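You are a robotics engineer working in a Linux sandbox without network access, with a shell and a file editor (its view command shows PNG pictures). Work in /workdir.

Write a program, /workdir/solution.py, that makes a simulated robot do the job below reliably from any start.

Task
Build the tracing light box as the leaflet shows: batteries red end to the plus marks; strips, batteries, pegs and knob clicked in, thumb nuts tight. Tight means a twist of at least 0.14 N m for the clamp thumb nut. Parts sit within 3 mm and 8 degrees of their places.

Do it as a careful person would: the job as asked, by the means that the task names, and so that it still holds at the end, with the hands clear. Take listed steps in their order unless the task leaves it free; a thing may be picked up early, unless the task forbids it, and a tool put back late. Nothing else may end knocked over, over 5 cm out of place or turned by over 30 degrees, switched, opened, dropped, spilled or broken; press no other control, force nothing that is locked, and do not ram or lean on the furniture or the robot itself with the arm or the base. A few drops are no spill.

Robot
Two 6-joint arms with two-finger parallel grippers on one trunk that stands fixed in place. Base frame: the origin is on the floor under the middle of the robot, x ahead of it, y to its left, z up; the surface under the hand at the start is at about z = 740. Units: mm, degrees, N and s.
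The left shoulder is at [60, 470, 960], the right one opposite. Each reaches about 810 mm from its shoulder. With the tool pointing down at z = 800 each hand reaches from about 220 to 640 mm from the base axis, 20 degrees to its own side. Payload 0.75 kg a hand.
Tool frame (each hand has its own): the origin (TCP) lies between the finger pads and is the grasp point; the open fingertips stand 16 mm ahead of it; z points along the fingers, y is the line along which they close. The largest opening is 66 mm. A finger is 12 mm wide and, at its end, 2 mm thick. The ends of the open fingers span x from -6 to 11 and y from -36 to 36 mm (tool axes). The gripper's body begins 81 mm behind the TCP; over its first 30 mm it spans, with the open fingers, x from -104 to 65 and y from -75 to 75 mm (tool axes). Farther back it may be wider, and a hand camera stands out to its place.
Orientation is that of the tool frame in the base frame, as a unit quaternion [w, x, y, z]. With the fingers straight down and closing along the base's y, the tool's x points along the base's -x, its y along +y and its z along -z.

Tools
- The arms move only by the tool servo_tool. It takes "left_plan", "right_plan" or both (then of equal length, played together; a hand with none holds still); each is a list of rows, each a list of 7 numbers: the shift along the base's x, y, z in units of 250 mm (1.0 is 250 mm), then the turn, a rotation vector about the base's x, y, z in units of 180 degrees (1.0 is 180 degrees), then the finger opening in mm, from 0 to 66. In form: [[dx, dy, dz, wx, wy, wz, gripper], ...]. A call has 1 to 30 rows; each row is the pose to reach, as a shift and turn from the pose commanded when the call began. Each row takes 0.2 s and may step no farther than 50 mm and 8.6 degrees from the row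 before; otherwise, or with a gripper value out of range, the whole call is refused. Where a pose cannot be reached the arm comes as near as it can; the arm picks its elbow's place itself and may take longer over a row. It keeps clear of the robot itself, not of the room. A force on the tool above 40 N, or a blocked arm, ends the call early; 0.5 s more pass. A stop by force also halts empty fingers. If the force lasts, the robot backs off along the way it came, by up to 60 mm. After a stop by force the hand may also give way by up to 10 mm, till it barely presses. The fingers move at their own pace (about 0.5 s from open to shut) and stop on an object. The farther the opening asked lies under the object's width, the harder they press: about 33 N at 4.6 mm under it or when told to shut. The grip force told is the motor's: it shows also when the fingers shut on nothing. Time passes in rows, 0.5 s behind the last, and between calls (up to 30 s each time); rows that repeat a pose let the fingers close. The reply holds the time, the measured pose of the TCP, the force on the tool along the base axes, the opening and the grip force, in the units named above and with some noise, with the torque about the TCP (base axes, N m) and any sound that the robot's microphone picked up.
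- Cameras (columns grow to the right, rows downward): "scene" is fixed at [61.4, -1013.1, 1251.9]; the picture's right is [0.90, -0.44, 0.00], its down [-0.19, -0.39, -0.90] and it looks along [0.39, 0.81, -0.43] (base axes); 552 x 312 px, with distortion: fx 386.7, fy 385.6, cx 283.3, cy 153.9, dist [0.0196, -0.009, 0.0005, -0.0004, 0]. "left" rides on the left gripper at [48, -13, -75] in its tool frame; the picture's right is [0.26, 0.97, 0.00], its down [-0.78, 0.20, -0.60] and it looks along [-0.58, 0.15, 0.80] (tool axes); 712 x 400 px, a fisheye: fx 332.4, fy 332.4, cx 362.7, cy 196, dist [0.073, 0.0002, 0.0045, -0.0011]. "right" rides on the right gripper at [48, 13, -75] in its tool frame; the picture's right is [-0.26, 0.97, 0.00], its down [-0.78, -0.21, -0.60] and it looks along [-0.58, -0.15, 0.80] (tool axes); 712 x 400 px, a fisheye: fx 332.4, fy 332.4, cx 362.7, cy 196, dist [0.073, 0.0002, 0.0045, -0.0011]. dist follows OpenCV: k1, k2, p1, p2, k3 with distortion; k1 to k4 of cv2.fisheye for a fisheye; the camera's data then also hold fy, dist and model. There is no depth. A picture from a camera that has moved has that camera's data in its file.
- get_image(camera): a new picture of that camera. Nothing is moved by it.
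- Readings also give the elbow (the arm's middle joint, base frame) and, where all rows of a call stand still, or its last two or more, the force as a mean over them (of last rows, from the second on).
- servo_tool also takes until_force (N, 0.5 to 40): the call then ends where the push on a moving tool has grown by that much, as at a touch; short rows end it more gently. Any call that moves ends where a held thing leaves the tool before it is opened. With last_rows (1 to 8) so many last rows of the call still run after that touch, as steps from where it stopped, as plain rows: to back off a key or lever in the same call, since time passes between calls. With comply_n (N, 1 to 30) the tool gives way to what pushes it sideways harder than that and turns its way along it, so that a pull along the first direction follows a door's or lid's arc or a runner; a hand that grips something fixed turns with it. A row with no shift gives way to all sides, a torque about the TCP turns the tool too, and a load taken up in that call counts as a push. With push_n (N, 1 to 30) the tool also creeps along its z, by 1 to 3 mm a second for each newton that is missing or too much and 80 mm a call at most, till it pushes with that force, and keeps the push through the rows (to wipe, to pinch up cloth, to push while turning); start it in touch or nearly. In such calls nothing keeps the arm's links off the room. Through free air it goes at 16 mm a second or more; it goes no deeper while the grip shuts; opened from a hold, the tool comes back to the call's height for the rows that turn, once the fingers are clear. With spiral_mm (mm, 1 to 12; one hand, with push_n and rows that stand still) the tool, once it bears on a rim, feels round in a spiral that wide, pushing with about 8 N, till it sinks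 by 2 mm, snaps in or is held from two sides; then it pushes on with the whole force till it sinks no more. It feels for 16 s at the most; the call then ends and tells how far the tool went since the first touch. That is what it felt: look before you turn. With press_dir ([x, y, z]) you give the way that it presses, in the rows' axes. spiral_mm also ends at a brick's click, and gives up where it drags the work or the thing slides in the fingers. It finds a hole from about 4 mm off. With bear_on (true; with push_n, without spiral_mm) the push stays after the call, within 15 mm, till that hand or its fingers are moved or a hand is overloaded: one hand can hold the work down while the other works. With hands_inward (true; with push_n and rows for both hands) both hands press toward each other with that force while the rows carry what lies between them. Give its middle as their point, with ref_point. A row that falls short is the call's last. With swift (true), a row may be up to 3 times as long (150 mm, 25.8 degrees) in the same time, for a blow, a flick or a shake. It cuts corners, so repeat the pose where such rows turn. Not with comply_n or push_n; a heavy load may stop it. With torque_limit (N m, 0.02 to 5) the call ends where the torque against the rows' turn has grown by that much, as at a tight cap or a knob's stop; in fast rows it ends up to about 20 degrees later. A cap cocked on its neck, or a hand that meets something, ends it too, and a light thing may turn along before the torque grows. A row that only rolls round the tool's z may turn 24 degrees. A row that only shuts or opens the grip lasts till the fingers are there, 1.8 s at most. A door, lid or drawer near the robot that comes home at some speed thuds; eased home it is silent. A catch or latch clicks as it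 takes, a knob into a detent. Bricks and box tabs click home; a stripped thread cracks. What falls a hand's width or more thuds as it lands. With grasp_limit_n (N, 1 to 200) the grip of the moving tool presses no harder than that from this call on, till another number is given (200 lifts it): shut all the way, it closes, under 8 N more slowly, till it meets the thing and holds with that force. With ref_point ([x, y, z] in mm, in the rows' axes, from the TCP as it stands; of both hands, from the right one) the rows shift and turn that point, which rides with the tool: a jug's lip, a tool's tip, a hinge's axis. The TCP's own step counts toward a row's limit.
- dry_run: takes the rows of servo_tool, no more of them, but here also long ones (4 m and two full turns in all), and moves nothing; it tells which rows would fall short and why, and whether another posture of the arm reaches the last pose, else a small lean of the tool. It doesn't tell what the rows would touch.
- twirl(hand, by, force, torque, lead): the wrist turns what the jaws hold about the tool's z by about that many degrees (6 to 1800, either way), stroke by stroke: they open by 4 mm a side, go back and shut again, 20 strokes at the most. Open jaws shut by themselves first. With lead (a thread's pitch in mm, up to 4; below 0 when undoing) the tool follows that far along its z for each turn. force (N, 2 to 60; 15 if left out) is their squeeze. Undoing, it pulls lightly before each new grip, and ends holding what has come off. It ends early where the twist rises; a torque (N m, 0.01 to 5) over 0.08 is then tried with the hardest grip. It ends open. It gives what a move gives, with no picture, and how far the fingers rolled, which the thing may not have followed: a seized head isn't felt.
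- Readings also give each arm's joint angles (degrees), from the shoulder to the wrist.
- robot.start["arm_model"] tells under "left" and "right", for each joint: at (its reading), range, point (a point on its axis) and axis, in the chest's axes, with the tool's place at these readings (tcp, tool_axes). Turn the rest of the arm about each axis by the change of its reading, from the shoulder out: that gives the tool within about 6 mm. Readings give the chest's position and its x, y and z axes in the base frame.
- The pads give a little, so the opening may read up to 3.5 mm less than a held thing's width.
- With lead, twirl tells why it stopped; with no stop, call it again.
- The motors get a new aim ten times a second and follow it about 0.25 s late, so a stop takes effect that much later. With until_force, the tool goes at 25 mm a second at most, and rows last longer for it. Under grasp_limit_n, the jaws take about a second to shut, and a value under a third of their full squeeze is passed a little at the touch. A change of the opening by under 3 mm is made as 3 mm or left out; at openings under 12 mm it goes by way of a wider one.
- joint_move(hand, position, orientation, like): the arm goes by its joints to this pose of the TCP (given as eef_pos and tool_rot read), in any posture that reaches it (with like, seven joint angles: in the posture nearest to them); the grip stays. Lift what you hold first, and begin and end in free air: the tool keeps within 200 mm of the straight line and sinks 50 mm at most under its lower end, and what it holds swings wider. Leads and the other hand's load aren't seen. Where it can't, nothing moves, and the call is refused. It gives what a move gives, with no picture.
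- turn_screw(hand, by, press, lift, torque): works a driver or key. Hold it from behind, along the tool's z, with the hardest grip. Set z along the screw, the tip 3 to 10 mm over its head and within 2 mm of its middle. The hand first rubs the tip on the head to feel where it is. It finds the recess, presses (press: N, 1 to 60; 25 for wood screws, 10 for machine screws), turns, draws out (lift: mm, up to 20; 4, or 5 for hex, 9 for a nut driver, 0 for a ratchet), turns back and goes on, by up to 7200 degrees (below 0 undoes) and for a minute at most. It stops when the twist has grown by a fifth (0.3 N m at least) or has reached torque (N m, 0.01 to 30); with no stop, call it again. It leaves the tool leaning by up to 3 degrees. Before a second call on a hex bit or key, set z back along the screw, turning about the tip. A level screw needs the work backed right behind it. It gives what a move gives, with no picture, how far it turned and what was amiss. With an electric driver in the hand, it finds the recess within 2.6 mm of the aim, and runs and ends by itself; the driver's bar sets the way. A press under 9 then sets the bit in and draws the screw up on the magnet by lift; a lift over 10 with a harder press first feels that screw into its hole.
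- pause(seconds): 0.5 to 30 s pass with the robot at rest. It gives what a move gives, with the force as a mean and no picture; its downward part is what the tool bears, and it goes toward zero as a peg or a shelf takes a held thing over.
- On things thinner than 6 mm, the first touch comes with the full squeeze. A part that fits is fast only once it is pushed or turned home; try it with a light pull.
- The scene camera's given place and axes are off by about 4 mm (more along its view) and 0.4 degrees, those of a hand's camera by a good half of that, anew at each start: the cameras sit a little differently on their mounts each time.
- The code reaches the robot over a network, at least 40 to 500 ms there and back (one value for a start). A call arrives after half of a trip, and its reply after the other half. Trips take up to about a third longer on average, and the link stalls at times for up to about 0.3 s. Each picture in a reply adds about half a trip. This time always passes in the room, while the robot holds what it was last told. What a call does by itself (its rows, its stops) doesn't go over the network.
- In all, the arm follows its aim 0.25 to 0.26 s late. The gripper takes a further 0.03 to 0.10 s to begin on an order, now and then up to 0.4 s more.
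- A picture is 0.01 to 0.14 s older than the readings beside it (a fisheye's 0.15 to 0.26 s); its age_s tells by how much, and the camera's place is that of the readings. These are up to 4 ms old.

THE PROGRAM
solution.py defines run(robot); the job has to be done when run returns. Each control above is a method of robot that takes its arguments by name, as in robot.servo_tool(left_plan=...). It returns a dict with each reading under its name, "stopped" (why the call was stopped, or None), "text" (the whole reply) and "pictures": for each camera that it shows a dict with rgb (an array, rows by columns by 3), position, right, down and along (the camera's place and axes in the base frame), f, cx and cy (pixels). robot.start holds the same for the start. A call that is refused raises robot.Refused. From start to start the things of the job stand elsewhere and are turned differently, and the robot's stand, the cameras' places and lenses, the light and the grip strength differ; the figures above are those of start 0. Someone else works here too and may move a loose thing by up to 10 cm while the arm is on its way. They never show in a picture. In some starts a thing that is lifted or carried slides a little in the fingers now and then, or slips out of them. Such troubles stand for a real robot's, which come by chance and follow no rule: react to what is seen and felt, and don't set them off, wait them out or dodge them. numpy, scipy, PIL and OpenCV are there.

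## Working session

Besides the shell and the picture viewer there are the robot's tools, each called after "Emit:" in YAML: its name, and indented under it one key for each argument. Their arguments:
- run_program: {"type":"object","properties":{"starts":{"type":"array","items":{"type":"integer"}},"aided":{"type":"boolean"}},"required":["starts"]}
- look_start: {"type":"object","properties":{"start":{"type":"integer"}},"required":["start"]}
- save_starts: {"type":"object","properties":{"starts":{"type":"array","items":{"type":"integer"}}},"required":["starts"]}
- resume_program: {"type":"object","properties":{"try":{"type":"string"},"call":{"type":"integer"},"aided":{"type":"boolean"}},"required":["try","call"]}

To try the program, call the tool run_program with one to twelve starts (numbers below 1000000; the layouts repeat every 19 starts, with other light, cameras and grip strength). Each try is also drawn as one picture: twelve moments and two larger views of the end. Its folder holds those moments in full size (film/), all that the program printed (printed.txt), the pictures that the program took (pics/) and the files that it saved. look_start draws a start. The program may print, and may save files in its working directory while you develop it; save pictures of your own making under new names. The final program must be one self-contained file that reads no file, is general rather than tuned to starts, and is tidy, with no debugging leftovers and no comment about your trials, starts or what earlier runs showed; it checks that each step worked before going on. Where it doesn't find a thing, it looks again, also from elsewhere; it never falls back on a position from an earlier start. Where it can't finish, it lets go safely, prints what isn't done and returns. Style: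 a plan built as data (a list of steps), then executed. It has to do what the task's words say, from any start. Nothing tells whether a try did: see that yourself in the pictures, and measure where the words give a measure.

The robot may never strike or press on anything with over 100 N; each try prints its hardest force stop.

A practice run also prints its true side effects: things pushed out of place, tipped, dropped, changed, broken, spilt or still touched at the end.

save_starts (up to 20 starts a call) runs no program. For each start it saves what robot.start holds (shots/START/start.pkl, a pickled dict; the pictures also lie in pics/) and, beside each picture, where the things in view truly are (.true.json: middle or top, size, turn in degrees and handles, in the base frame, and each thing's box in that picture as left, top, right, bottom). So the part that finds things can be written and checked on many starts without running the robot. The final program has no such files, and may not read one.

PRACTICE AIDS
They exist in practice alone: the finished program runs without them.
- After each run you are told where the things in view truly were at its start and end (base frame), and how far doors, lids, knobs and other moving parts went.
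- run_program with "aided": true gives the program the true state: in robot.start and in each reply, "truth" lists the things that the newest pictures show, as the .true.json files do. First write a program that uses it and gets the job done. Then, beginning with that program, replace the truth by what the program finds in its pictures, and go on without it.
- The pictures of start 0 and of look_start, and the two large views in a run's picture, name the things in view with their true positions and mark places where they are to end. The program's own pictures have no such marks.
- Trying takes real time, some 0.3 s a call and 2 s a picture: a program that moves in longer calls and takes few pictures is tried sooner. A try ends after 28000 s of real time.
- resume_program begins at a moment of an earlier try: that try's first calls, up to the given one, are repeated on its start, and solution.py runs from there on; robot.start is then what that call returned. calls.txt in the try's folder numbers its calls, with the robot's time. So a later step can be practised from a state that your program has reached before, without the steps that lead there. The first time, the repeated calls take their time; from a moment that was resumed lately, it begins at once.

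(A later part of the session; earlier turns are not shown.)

View /workdir/v/a.png

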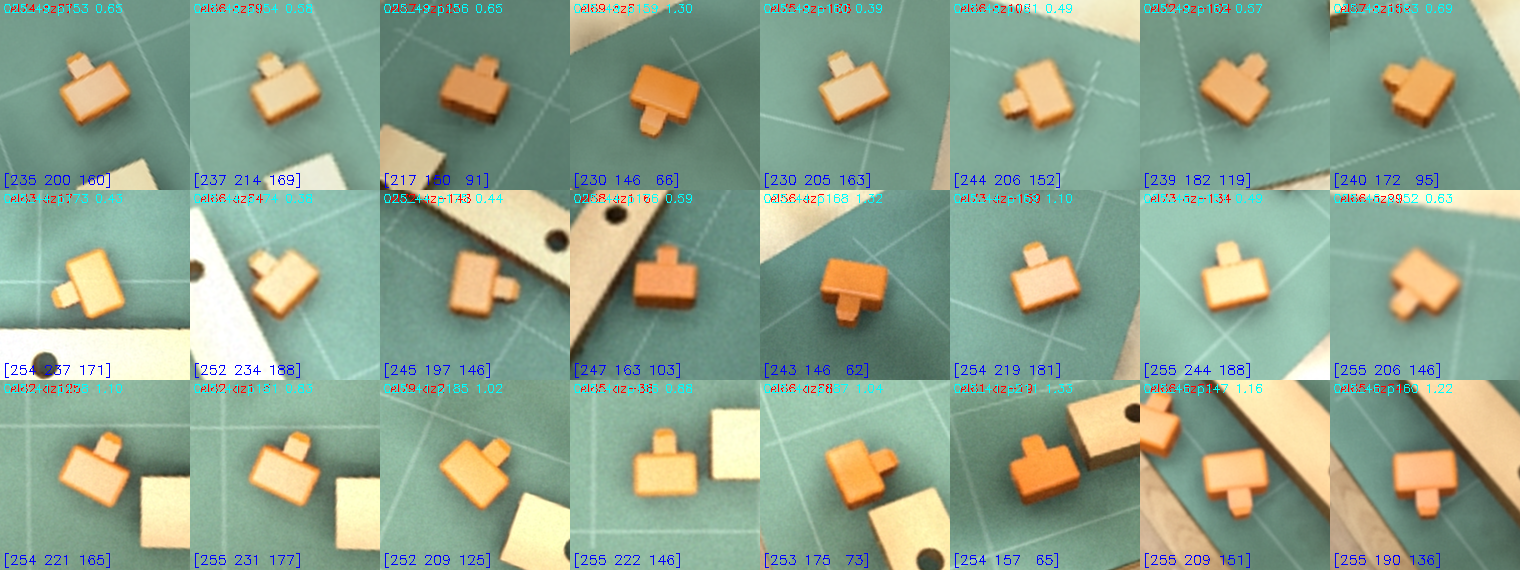

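```bash
cd /workdir && ./lg 025_41 10 | grep -vE "push|heard" | cut -c1-150; ./lg 025_44 10 11 | tail -32| cut -c1-120;  ./lg 025_49 11 | cut -c1-140; ./lg 025_46 16 | tail -22 | cut -c1-150; ./lg 025_49 14 | tail -12 | cut -c1-150
```

```text
692#309 ===== 10 click in LED strip 5
692#309 move strip [-99.2 -438.8 -4.2] t179 w1.25 right c38.8 tilt1/50 w12 j25/19 tip[0. 0. 1.] LAY[-160. -153.] t90 lean40 on32
701#312 refit strip [-103. -440. -2.] t177 w1.45 p69 m0.67
705#314 miss [0.2 0.7 0.2]
713#318 held 0.60 [0.3 -0.3 2. 0.3 -2.5 -0.2] p70 m0.64 o 11.9
726#325 refit strip [-156.7 -157.3 5.1] t93 w1.34 p71 m0.57
726#325 move strip [-156.7 -157.3 5.1] t93 w1.34 right c11.0 tilt4/52 w13 j26/20 tip[-0. -1. 0.] LAY[-160. -153.] t0 lean38 on4
732#327 refit strip [-155.1 -158. 4.2] t179 w1.46 p72 m0.66
732#327 move strip [-155.1 -158. 4.2] t179 w1.46 right c39.4 tilt9/51 w12 j25/19 tip[-0.2 0. 1. ] LAY[-160. -153.] t90 lean40 on32
736#329 refit strip [-162.4 -164.1 3.5] t178 w1.42 p73 m0.70
736#329 move strip [-162.4 -164.1 3.5] t178 w1.42 right c39.9 tilt9/51 w12 j25/19 tip[-0.2 0. 1. ] LAY[-160. -153.] t90 lean40 on32
739#331 refit strip [-156.2 -158.1 4.3] t176 w1.38 p74 m0.68
739#331 move strip [-156.2 -158.1 4.3] t176 w1.38 right c39.9 tilt8/51 w12 j25/19 tip[-0.2 0. 1. ] LAY[-160. -153.] t90 lean40 on32
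742#333 refit strip [-155.8 -158.1 4.8] t179 w1.46 p75 m0.70
749#336 miss [0.3 1.4 0.7]
758#340 held 0.72 [-0.7 -0.6 2.5 0.7 -4.5 -0.6] p76 m0.55 o 10.9
770#347 refit strip [-160. -153. 5.8] t90 w0.49 AMB p77 m0.55
770#347 relocate strip [-161.3 -163.4 5.7] t89 w0.49 AMB p77 m0.55 True
770#347 refit strip [-161.5 -163.1 5.5] t89 w1.35 p77 m0.55
770#347 move strip [-161.5 -163.1 5.5] t89 w1.35 right c11.1 tilt1/52 w13 j26/20 tip[-25. 1. 0.] LAY[-160. -153.] t0 lean38 on4
777#349 refit strip [-161.5 -163.5 5.5] t90 w1.43 p78 m0.65
782#351 miss [-0.3 -0.1 -0.1]
791#355 held 0.55 [-0.4 0.3 0.2 -0. -0.3 0.3] p79 m0.64 o 11.9
804#362 refit strip [-156.1 -156.9 6.8] t3 w1.56 p80 m0.56
804#362 move strip [-156.1 -156.9 6.8] t3 w1.56 left c4.0 tilt16/15 w12 j25/25 tip[0.6 0. -2.4]
816#365 refit strip [-156. -157.2 7.5] t1 w1.63 p81 m0.66
821#367 miss [-0.7 0.6 -1.2]
832#372 held 0.44 [-0.3 0.4 0.3 -0.4 0. 0.6] p82 m0.54 o 10.9
837#374 feel 0 [0.4 -1.6 8.9] F3 10.9
843#375 feel 2 [-0.8 0.9 5.6] F-1 10.9
849#376 feel 2 [-0.2 1.1 1.8] F-1 10.9
849#377 held 0.46 [-0. 0. 0.1 -0.3 1.1 0.5] p83 m0.54 o 10.9
868#386 inspect [1.3 3.7 3. ] w1.30 f0.48 p84 m0.59
812#383 feel 2 [-1.3 0.8 3.3] F2 11.0
812#384 held 0.57 [0.3 -0.1 -0.6 -0.4 0.8 0.2] p91 m0.58 o 11.0
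812#384 astray [2.1 4.9 1.5]
814#386 held 0.58 [0.4 -0.1 -0.7 -0.2 0.4 -0.1] p92 m0.55 o 11.0
818#388 feel 0 [2. 0.7 9.6] F4 11.0
824#389 feel 2 [0.2 1.3 7.7] F-0 11.0
830#390 feel 2 [-1.2 0.7 7.6] F3 11.0
835#391 feel 2 [-0.9 0.4 7.1] F3 11.0
835#392 held 0.58 [-0.2 0. -0.1 -0. -3.2 0.4] p93 m0.59 o 11.0
835#392 astray [0.8 9.9 3. ]
838#394 held 0.58 [-2.3 0.3 4.3 0.3 -3.4 0.2] SLID p94 m0.56 o 11.0
842#396 feel 0 [1.6 -0.2 6.3] F3 11.0
844#397 feel 0 [1.6 -0. 6.1] F6 11.0
850#398 feel 2 [0.7 1.2 4.5] F1 11.0
856#399 feel 2 [0.2 1.2 0.3] F0 11.0
856#400 held 0.58 [0.5 0. -0.9 -0.1 0.6 -0.2] p95 m0.58 o 11.0
859#401 push 8 [0.4 0.6 0.8] F9 11.0
863#402 > heard: snap
863#402 push 13 [0.2 0.8 -0.3] F12 11.0
871#408 inspect [0.9 2.8 1.3] w1.53 f0.58 p96 m0.61
871#408 ===== 11 lay on the diffuser panel
871#408 move panel [30.6 302.8 6.5] t7 w1.34 left c2.5 tilt7/0 w10 j23/23 tip[0. -85. 4.5]
877#410 refit panel [31.2 302.2 5.6] t6 w1.00 p97 m0.73
877#410 move panel [31.2 302.2 5.6] t6 w1.00 left c2.7 tilt6/0 w10 j23/23 tip[0. -85. 4.5]
886#413 refit panel [32.9 302.7 4.9] t5 w1.06 p98 m0.62
890#415 miss [-0.4 0.1 0.6]
901#420 held 0.74 [-1.3 -0.2 -2.2 0.2 -7.5 0.2] SLID p99 m0.83 o 9.5
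906#422 feel 0 [-0.1 0.4 13. ] F0 9.5
907#423 feel 0 [-1.8 0.4 6.2] F-0 9.5
909#424 feel 0 [-0.8 0. 0.1] F-0 9.5
909#425 held 0.74 [-0.1 -0. -0.4 0.3 0.3 -0.1] p100 m0.82 o 9.5
918#431 inspect [0.7 -0.4 0.3] w1.42 f0.71 p101 m0.82
872#367 ===== 11 lay on the diffuser panel
872#367 move panel [31.4 310.1 5.8] t6 w1.37 left c2.4 tilt6/0 w10 j23/23 tip[0. -85. 4.5]
879#369 refit panel [31.4 310.1 5.8] t6 w0.57 p85 m0.57
879#369 relocate panel [54.2 318.5 2.3] t6 w0.57 p85 m0.57 True
879#369 refit panel [54.2 318.5 2.3] t6 w1.42 p85 m0.57
879#369 move panel [54.2 318.5 2.3] t6 w1.42 left c2.6 tilt6/0 w10 j23/23 tip[0. -85. 4.5]
883#371 NOREG p86 0.00
883#371 refit panel [53.4 318.7 2.7] t6 w1.39 p86 m0.00
888#373 miss [-1.2 0.3 -0.2]
897#377 held 0.75 [0.7 0.3 7.8 -2. 0.4 0.7] SLID p87 m0.85 o 9.3
903#379 feel 0 [6.9 13. 17.4] F6 9.3
909#380 feel 2 [6.5 13. 17.4] F3 9.3
915#381 feel 2 [6.3 12.8 17.3] F1 9.6
921#382 feel 2 [6.4 12.5 16.7] F5 9.6
921#383 held 0.75 [2.7 0.2 -0.1 -0.5 0.6 1.6] p88 m0.86 o 9.6
921#383 astray [15.5 18.8 2.7]
924#385 held 0.76 [-2.5 0.1 1.3 -0.6 -1. -1.4] p89 m0.84 o 9.3
930#387 feel 0 [7.4 13.7 16.9] F4 9.3
933#388 feel 0 [8. 13.4 16.9] F8 9.3
939#389 feel 2 [-0.6 -0.7 14.8] F-0 9.3
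945#390 feel 2 [-1.2 0.2 11.3] F-1 9.3
951#391 feel 2 [-1.2 0.3 6.7] F-2 9.3
951#392 held 0.74 [-0.9 -0.3 -2.1 1. -0.9 -0.5] p90 m0.85 o 9.3
951#392 astray [1.1 9.6 0.7]
954#394 held 0.78 [-0. -0. -0.1 0.1 0.2 -0. ] p91 m0.85 o 9.3
959#396 feel 0 [-0.8 0.1 13.5] F-1 9.3
961#397 feel 0 [-0.6 0.5 6.4] F-2 9.3
963#398 feel 0 [-1.4 0.5 -0.4] F-0 9.3
963#399 held 0.72 [-0.6 -0. -0. 0.1 0. -0.4] p92 m0.86 o 9.3
972#405 inspect [1.2 -0. 0.5] w1.40 f0.69 p93 m0.83
1319#563 ===== 16 screw on thumb nut 3
1319#563 move nut [-158. 61. 6.1] t1 w1.40 left c1.0 tilt15/15 w20.6 j34/34 tip[0. -1. -2.4]
1323#565 refit nut [-157.5 61.2 5.7] t2 w1.53 p122 m0.67
1328#567 miss [0.1 -1.4 0.2]
1335#571 held 0.43 [-0.3 0.1 0.6 -0.1 -3.2 0. ] p123 m0.54 o 19.6
1339#573 feel 0 [0.9 -0.1 4.3] F5 19.1
1345#574 feel 3 [0.2 0.5 4.2] F-1 18.9
1345#575 held 0.49 [0.1 0. -1.2 -0. 3.5 0. ] p124 m0.63 o 18.9
1345#575 first turn 84
1356#582 inspect [0.7 4.3 2.7] w1.43 f0.54 p125 m0.61
1356#582 strokes right 0 174.0 -66.0
1371#586 nut [-69.5 -77.6 50.9] w1.39 f0.48 p126 m0.58
1410#594 nut [-69.6 -77.9 50.3] w1.42 f0.53 p127 m0.57
1447#601 nut [-69.5 -77.8 48.3] w1.45 f0.57 p128 m0.57
1460#604 nut [-69.6 -77.7 47.6] w1.49 f0.60 p129 m0.56
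1480#607 > stopped in row 16 (right hand): the held thing left the tool; the commanded pose is now the measured one
1494#612 nut [-69.9 -78. 47. ] w1.49 f0.63 p130 m0.54
1494#612 held back
1499#613 > stopped in row 10 (right hand): the held thing left the tool; the commanded pose is now the measured one
1509#618 nut [-69.9 -77.9 46.6] w1.50 f0.62 p131 m0.47
1509#618 held back
1206#490 nut [69.8 -78. 49.6] w1.49 f0.55 p112 m0.76
1226#494 nut [69.8 -78. 48.7] w1.50 f0.56 p113 m0.77
1233#496 nut [69.8 -78.1 48.5] w1.49 f0.54 p114 m0.76
1240#498 nut [69.8 -78.1 48.2] w1.48 f0.54 p115 m0.76
1247#500 nut [69.8 -78.2 48. ] w1.47 f0.52 p116 m0.74
1254#502 nut [69.9 -78. 47.7] w1.50 f0.54 p117 m0.76
1258#503 > stopped in row 6 (left hand): the torque grew by the amount asked; the commanded pose is now the measured one
1265#507 nut [69.6 -78. 47.5] w1.52 f0.56 p118 m0.72
1265#507 held back
1268#508 > stopped in row 4 (left hand): the held thing left the tool; the commanded pose is now the measured one
1274#512 nut [69.8 -78. 47.6] w1.49 f0.53 p119 m0.72
1274#512 held back
```

```bash
cd /workdir; ls; wc -l src/*.py; cat build.py
```

```text
C0.pkl
P.json
__pycache__
bak
boxfit.py
build.py
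dev
ex.py
fing.py
geo.py
grid.py
kin0.py
kinfit.py
lg
lib.py
mont.py
o1.py
pics
poses.pkl
py
runs
shots
solution.py
src
start0
t1.py
t2.py
tt.py
tt2.py
v
zoom.py
    89 src/a_base.py
   136 src/b_shape.py
   113 src/c_arm.py
   189 src/d_see.py
   141 src/e_things.py
   119 src/f_rig.py
   179 src/g_arm.py
   336 src/i_find.py
   313 src/j_plan.py
   181 src/k_world.py
   241 src/l_hands.py
   139 src/m_seat.py
   182 src/n_nuts.py
    66 src/p_plan.py
  2424 total
import glob,sys,re
def source(strip=False):
    s='\n\n'.join(open(f).read().rstrip()+'\n' for f in sorted(glob.glob('/workdir/src/*.py')))
    return re.sub(r'(?m)^ *trace\(.*\n','',s) if strip else s
if __name__=='__main__':
    # build.py final | build.py LAST [RUN STEP]
    a=sys.argv[1:]
    if a[0]=='final': s=source(True)
    else:
        s=source()+f'\n\nSTEPS={[k for p in a[0].split(",") for k in range(int(p.split("-")[0]),int(p.split("-")[-1])+1)]}\nRESUME={(a[1],int(a[2])) if len(a)>2 else None}\n'+open('/workdir/dev/trace.py').read()
        if len(a)>2:
            import pickle; print('resume at call',pickle.load(open(f'/workdir/runs/{a[1]}/ck{a[2]}.pkl','rb'))['n'])
    open('/workdir/solution.py','w').write(s)
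    compile(s,'solution.py','exec')
```

```bash
cd /workdir; cat src/a_base.py src/b_shape.py src/c_arm.py
```

```text
import itertools
from copy import copy
from dataclasses import dataclass, field, replace
from functools import cache

import cv2
import numpy as np
from scipy import ndimage
from scipy.spatial import ConvexHull
from scipy.spatial.transform import Rotation

# ----------------------------------------------------------------------------------------------
# Rigid motions (4 x 4 matrices; mm and degrees)
# ----------------------------------------------------------------------------------------------

X, Y, Z = np.eye(3)


class Trouble(Exception):
    """A step did not work out."""


def norm(v):
    return float(np.linalg.norm(v))


def unit(v):
    v = np.asarray(v, float)
    return v / np.maximum(np.linalg.norm(v, axis=-1, keepdims=True), 1e-12)


def rot(axis, degrees):
    return turn_matrix(unit(axis) * degrees)


def turn_matrix(vector):
    return cv2.Rodrigues(np.radians(np.asarray(vector, float)))[0]


def turn_vector(matrix):
    return np.degrees(Rotation.from_matrix(matrix[:3, :3]).as_rotvec())


def pose(place=(0, 0, 0), axes=np.eye(3)):
    T = np.eye(4)
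    T[:3, :3], T[:3, 3] = axes, place
    return T


def inv(T):
    return pose(-T[:3, :3].T @ T[:3, 3], T[:3, :3].T)


def apply(T, points):
    return np.asarray(points, float) @ T[:3, :3].T + T[:3, 3]


def moved(T, step):
    """T shifted by step[:3] and turned about its own origin by step[3:], in the outer axes."""
    return pose(T[:3, 3] + step[:3], turn_matrix(step[3:]) @ T[:3, :3])


def shifted(T, shift):
    return pose(shift) @ T


def swung(T, centre, degrees):
    """T turned about the vertical through a point."""
    return pose(centre, rot(Z, degrees)) @ pose(-centre) @ T


def gap(A, B):
    """The step that takes A to B."""
    return np.r_[B[:3, 3] - A[:3, 3], turn_vector(B[:3, :3] @ A[:3, :3].T)]


def angle(a, b):
    return float(np.degrees(np.arccos(np.clip(unit(a) @ unit(b), -1, 1))))


def heading(v):
    return float(np.degrees(np.arctan2(v[1], v[0])))


def frame(z, x):
    """Axes with the given z, and with x as near to the given one as can be."""
    z = unit(z)
    y = unit(np.cross(z, x))
    return np.column_stack([np.cross(y, z), y, z])
# ----------------------------------------------------------------------------------------------
# Shapes made of blocks and rods
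# ----------------------------------------------------------------------------------------------

COLOURS = dict(mat=(95, 145, 120), wood=(225, 175, 115), table=(240, 215, 165), white=(240, 240, 238),
               black=(48, 48, 52), steel=(165, 160, 155), brass=(185, 155, 50), blue=(60, 100, 200),
               red=(185, 35, 35), orange=(230, 120, 50), grey=(130, 130, 136), led=(240, 220, 70),
               hole=(14, 14, 14), alloy=(205, 207, 210))
PAINT = {name: i for i, name in enumerate(COLOURS)}
PALETTE = np.array(list(COLOURS.values()), float)


def block(xs, ys, zs, paint, axes=np.eye(3)):
    ends = np.array([xs, ys, zs], float)
    return False, ends.mean(1), np.abs(ends[:, 1] - ends[:, 0]) / 2, axes, PAINT[paint]


def rod(x, y, zs, radius, paint):
    return True, np.array([x, y, np.mean(zs)]), np.array([radius, radius, abs(zs[1] - zs[0]) / 2]), np.eye(3), PAINT[paint]


def span(middle, width):
    return middle - width / 2, middle + width / 2


class Shape:
    """Solids in a frame of their own, with points on their edges and on their skin."""

    def __init__(self, solids, step=1.5):
        self.solids = solids
        self.round, self.middle, self.half, self.axes, self.paint = (np.array(a) for a in zip(*solids))
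        marks = []
        for k, (is_round, _, half, _, _) in enumerate(solids):
            if is_round:
                a = np.linspace(0, 2 * np.pi, max(12, int(2 * np.pi * half[0] / min(step, 1.0))), endpoint=False)
                for end in (-1, 1):
                    marks += [(k, np.cos(t), np.sin(t), end, -np.sin(t), np.cos(t), 0) for t in a]
                continue
            for i in np.flatnonzero(half > 0.7):
                count = int(np.clip(2 * half[i] / step, 1, 260))
                for s, t in itertools.product((-1, 1), repeat=2):
                    marks += [(k, *np.roll([u, s, t], i), *np.eye(3)[i])
                              for u in (np.arange(count) + 0.5) / count * 2 - 1]
        self.marks = np.array(marks)
        rims = self.marks[self.round[self.marks[:, 0].astype(int)]]
        marks = np.vstack([self.marks] + [rims * (1, 1, 1, f, 1, 1, 1) for f in (0.2, 0.6)])
        skin = self.points(marks[:, 0].astype(int), marks[:, 1:4])
        self.low, self.high = skin.min(0), skin.max(0)
        self.size = float(np.linalg.norm(skin, axis=1).max())
        self.skin = skin[np.unique(np.round(skin / max(2.5, self.size / 20)), axis=0, return_index=True)[1]]

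    def edges(self, eye):
        """Solid, scaled place and direction of points on the edges and outlines seen from eye."""
        marks = [self.marks]
        for k in np.flatnonzero(self.round & (self.half[:, 2] > 1.2)):
            e = (eye - self.middle[k]) @ self.axes[k]
            if np.hypot(e[0], e[1]) > 1.2 * self.half[k, 0]:
                spread = np.arccos(self.half[k, 0] / np.hypot(e[0], e[1]))
                count = int(2 * self.half[k, 2])
                for a in np.arctan2(e[1], e[0]) + np.array([-spread, spread]):
                    marks.append([(k, np.cos(a), np.sin(a), u, 0, 0, 1)
                                  for u in (np.arange(count) + 0.5) / count * 2 - 1])
        marks = np.vstack(marks)
        k = marks[:, 0].astype(int)
        return k, marks[:, 1:4], np.einsum("nij,nj->ni", self.axes[k], marks[:, 4:])

    def points(self, k, scaled):
        return self.middle[k] + np.einsum("nij,nj->ni", self.axes[k], scaled * self.half[k])


def joined(bodies):
    """One shape of several at their poses."""
    return Shape([(is_round, apply(T, middle), half, T[:3, :3] @ axes, paint)
                  for shape, T in bodies for is_round, middle, half, axes, paint in shape.solids])


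class Scene:
    """Shapes at their poses, for rays and distances."""

    def __init__(self, bodies):
        self.first = np.cumsum([0] + [len(shape.round) for shape, _ in bodies])
        self.body = np.repeat(np.arange(len(bodies)), np.diff(self.first))
        self.round = np.concatenate([shape.round for shape, _ in bodies])
        self.half = np.concatenate([shape.half for shape, _ in bodies])
        self.paint = np.concatenate([shape.paint for shape, _ in bodies])
        self.middle = np.concatenate([apply(T, shape.middle) for shape, T in bodies])
        self.axes = np.concatenate([T[:3, :3] @ shape.axes for shape, T in bodies])
        self.radius = np.linalg.norm(self.half, axis=1)
        self.extent = np.einsum("kij,kj->ki", np.abs(self.axes), self.half)

    def cast(self, eye, rays):
        """Depth, solid (-1 for none) and surface normal where the rays first hit."""
        to = self.middle - eye
        ray, k = np.nonzero((to * to).sum(1) - (rays @ to.T) ** 2 < self.radius ** 2)
        o = np.einsum("ki,kij->kj", -to, self.axes)[k]
        d = np.einsum("ni,nij->nj", rays[ray], self.axes[k]) + 1e-12
        t = np.stack([(-self.half[k] - o) / d, (self.half[k] - o) / d])
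        near, far = t.min(0), t.max(0)
        is_round = self.round[k]
        a, b = (d[:, :2] ** 2).sum(1), (o[:, :2] * d[:, :2]).sum(1)
        root = b * b - a * ((o[:, :2] ** 2).sum(1) - self.half[k, 0] ** 2)
        near[is_round, 0] = np.where(root > 0, (-b - np.sqrt(np.abs(root))) / a, np.inf)[is_round]
        far[is_round, 0] = ((-b + np.sqrt(np.abs(root))) / a)[is_round]
        near[is_round, 1], far[is_round, 1] = -np.inf, np.inf
        enter = near.max(1)
        hits = np.flatnonzero((enter < far.min(1)) & (enter > 0))
        hits = hits[np.argsort(-enter[hits])]
        face = near[hits].argmax(1)
        local = -np.sign(d[hits]) * np.eye(3)[face]
        wall = is_round[hits] & (face == 0)
        local[wall] = unit((o + d * np.minimum(enter, 1e6)[:, None])[hits][wall] * (1, 1, 0))
        depth, solid, normal = np.full(len(rays), 1e6), np.full(len(rays), -1), np.tile(Z, (len(rays), 1))
        depth[ray[hits]], solid[ray[hits]] = enter[hits], k[hits]
        normal[ray[hits]] = np.einsum("nij,nj->ni", self.axes[k[hits]], local)
        return depth, solid, normal

    def looks(self, solid, normal):
        """The colours expected of those hits."""
        paint = np.where(solid < 0, PAINT["table"], self.paint[solid])
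        return paint, PALETTE[paint] * (0.72 + 0.28 * np.maximum(normal[:, 2:], -0.5))

    def distance(self, points, within=25.0):
        """Each point's distance to the nearest solid (negative inside), capped at within."""
        low, high = self.middle - self.extent - within, self.middle + self.extent + within
        near = np.flatnonzero(((low < points.max(0)) & (high > points.min(0))).all(1))
        boxed = [(points[:, axis, None] > low[near, axis]) & (points[:, axis, None] < high[near, axis]) for axis in range(3)]
        i, k = np.nonzero(boxed[0] & boxed[1] & boxed[2])
        k = near[k]
        local = np.einsum("ni,nij->nj", points[i] - self.middle[k], self.axes[k])
        out = np.abs(local) - self.half[k]
        is_round = self.round[k]
        out[is_round, 0] = (np.hypot(local[:, 0], local[:, 1]) - self.half[k, 0])[is_round]
        out[is_round, 1] = -1e3
        result = np.full(len(points), within)
        np.minimum.at(result, i, np.linalg.norm(np.maximum(out, 0), axis=1) + np.minimum(out.max(1), 0))
        return result
# ----------------------------------------------------------------------------------------------
# The arms and the grippers
# ----------------------------------------------------------------------------------------------

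SIDE = dict(left=-1, right=1)
UPPER_ARM, FOREARM, WRIST_TO_TCP = np.array([59.55, 0, 300]), 300.0, 199.8
JOINT_LOW = np.array([-175, -104, 11.3, -175, -105, -175])
JOINT_HIGH = np.array([175, 70, 152, 175, 126, 175])
TRUNK = Shape([block((-100, 170), (-800, 800), (500, 950), "black")], 100)
DOWN = np.diag([-1.0, 1.0, -1.0])
TIP = np.array([3.8, 0, 16])
CAMERA_PLACE, CAMERA_VIEW = np.array([48, 0, -75.4]), np.array([-0.585, 0, 0.811])
FINGER_EDGES = np.array([[(-1.0, 0, 16), (-21, 5.44, -40)], [(-1, 0, 15.75), (8, 0.15, 16.2)],
                         [(8.58, 2.1, 16), (17.94, 21.47, -30)]])


def shoulder(side):
    return np.array([60.0, -470.0 * SIDE[side], 960.0])


def links(side, joints):
    """Tool pose, elbow, wrist and the six joint axes for these joint angles."""
    s = SIDE[side]
    waist = rot(Z, s * joints[0])
    upper = waist @ rot(Y, joints[1])
    fore = upper @ rot(Y, joints[2])
    rolled = fore @ rot(Z, s * joints[3])
    tool = rolled @ rot(Y, joints[4]) @ rot(Z, s * joints[5])
    elbow = shoulder(side) + upper @ UPPER_ARM
    wrist = elbow + FOREARM * fore[:, 2]
    axes = np.array([s * Z, waist[:, 1], waist[:, 1], s * fore[:, 2], rolled[:, 1], s * tool[:, 2]])
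    return pose(wrist + WRIST_TO_TCP * tool[:, 2], tool), elbow, wrist, axes


def jacobian(side, joints):
    """The tool's step (mm, degrees) for one degree of each joint."""
    tool, elbow, wrist, axes = links(side, joints)
    pivots = np.array([shoulder(side), shoulder(side), elbow, wrist, wrist, wrist])
    return np.vstack([np.radians(np.cross(axes, tool[:3, 3] - pivots)).T, axes.T])


def postures(side, tools):
    """For tool poses: the joint angles with the elbow up, and the distance from the shoulder to the wrist."""
    s, upper = SIDE[side], norm(UPPER_ARM)
    w = tools[..., :3, 3] - WRIST_TO_TCP * tools[..., :3, 2] - shoulder(side)
    stretch = np.linalg.norm(w, axis=-1)
    bend = np.arccos(np.clip((stretch ** 2 - upper ** 2 - FOREARM ** 2) / (2 * upper * FOREARM), -1, 1))
    waist, crank = np.arctan2(w[..., 1], w[..., 0]), np.arctan2(UPPER_ARM[0], UPPER_ARM[2])
    lean = np.arctan2(np.hypot(w[..., 0], w[..., 1]), w[..., 2]) - np.arctan2(FOREARM * np.sin(bend), upper + FOREARM * np.cos(bend))
    cw, sw, cl, sl = (f(a)[..., None] for a in (waist, lean + bend) for f in (np.cos, np.sin))
    ahead, across, up = cw * tools[..., 0, :3] + sw * tools[..., 1, :3], cw * tools[..., 1, :3] - sw * tools[..., 0, :3], tools[..., 2, :3]
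    under, along = cl * ahead - sl * up, sl * ahead + cl * up
    return np.degrees(np.stack([s * waist, lean - crank, bend + crank, s * np.arctan2(across[..., 2], under[..., 2]),
                                np.arccos(np.clip(along[..., 2], -1, 1)), s * np.arctan2(along[..., 1], -along[..., 0])], -1)), stretch


def camera_mount(side):
    s = SIDE[side]
    axes = np.array([[-0.256 * s, -0.7756, -0.577], [0.9667, -0.2052 * s, -0.153 * s], [0, -0.597, 0.8022]])
    u, _, v = np.linalg.svd(axes)
    return pose((48, 12.7 * s, -75.4), u @ v)


def finger_rings(depths):
    """The corners of the finger on the tool's +y side, when shut, at these distances behind its tip."""
    d = np.asarray(depths, float)[:, None]
    back, front, inner, outer = -1 - 0.357 * d, 8.6 + 0.205 * d, 0.097 * d, np.minimum(2.1 + 0.42 * d, 25.5)
    return np.stack([np.c_[x, y, 16 - d] for x, y in ((back, inner), (front, inner), (front, outer), (back, outer))], 1)


def knuckle():
    a = np.radians(np.arange(-90, 91, 15))
    return np.array([(x, y, z) for x, z in zip(19.5 + 11 * np.cos(a), -52 + 11 * np.sin(a)) for y in (6, 12, 19, 25.5)])


def both_fingers(points, opening):
    one = points.reshape(-1, 3) + (0, opening / 2, 0)
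    return one, one * (1, -1, 1)


def finger_mask(picture, mount, opening):
    """Where the picture is free of the hand's own fingers."""
    base = np.array([(x, y, z) for x in np.linspace(-25, 22, 9) for y in (6, 17, 29) for z in (-50, -60, -68, -75)])
    mask = np.zeros(picture.rgb.shape[:2], np.uint8)
    for piece in (finger_rings(np.linspace(0, 30, 6)), finger_rings(np.linspace(30, 66, 6)), knuckle(), base):
        for points in both_fingers(piece, opening):
            cv2.fillConvexPoly(mask, cv2.convexHull(np.round(picture.pixel(apply(inv(mount), points))).astype(np.int32)), 1)
    return cv2.dilate(mask, np.ones((7, 7), np.uint8)) == 0


def skin(xs, ys, zs, step=9.0):
    axes = [np.linspace(a, b, int(abs(b - a) / step) + 2) for a, b in (xs, ys, zs)]
    return np.array([p for p in itertools.product(*axes) if any(v in ends for v, ends in zip(p, (xs, ys, zs)))])


def _finger_skin():
    rings = finger_rings([0, 2, 4, 6.5, 9, 12, 16, 21, 27, 34, 42, 51, 60, 70])
    sides = [rings + (np.roll(rings, -1, 1) - rings) * u for u in (0, 0.25, 0.5, 0.75)]
    return np.vstack([np.reshape(sides, (-1, 3)), knuckle()[::3]])


FINGER_SKIN = _finger_skin()
BODY_SKIN = np.vstack([skin((-32, 24), (-75, 75), (-81, -115)), skin((-28, 28), (-26, 26), (-115, -215), 16),
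                       skin((-104, -50), (-24, 24), (-105, -155), 12), skin((42, 65), (-24, 24), (-73, -97))])
BODY_CORNERS = BODY_SKIN[ConvexHull(BODY_SKIN).vertices]
BODY_MARGIN = 4.0


def hand_room(scene, tool, opening, within=25.0):
    """How near the gripper comes to the scene at a tool pose; its body counts as a little larger."""
    fingers = np.vstack(both_fingers(FINGER_SKIN, opening))
    return min(scene.distance(apply(tool, fingers), within).min(),
               scene.distance(apply(tool, BODY_SKIN), within + BODY_MARGIN).min() - BODY_MARGIN)
```

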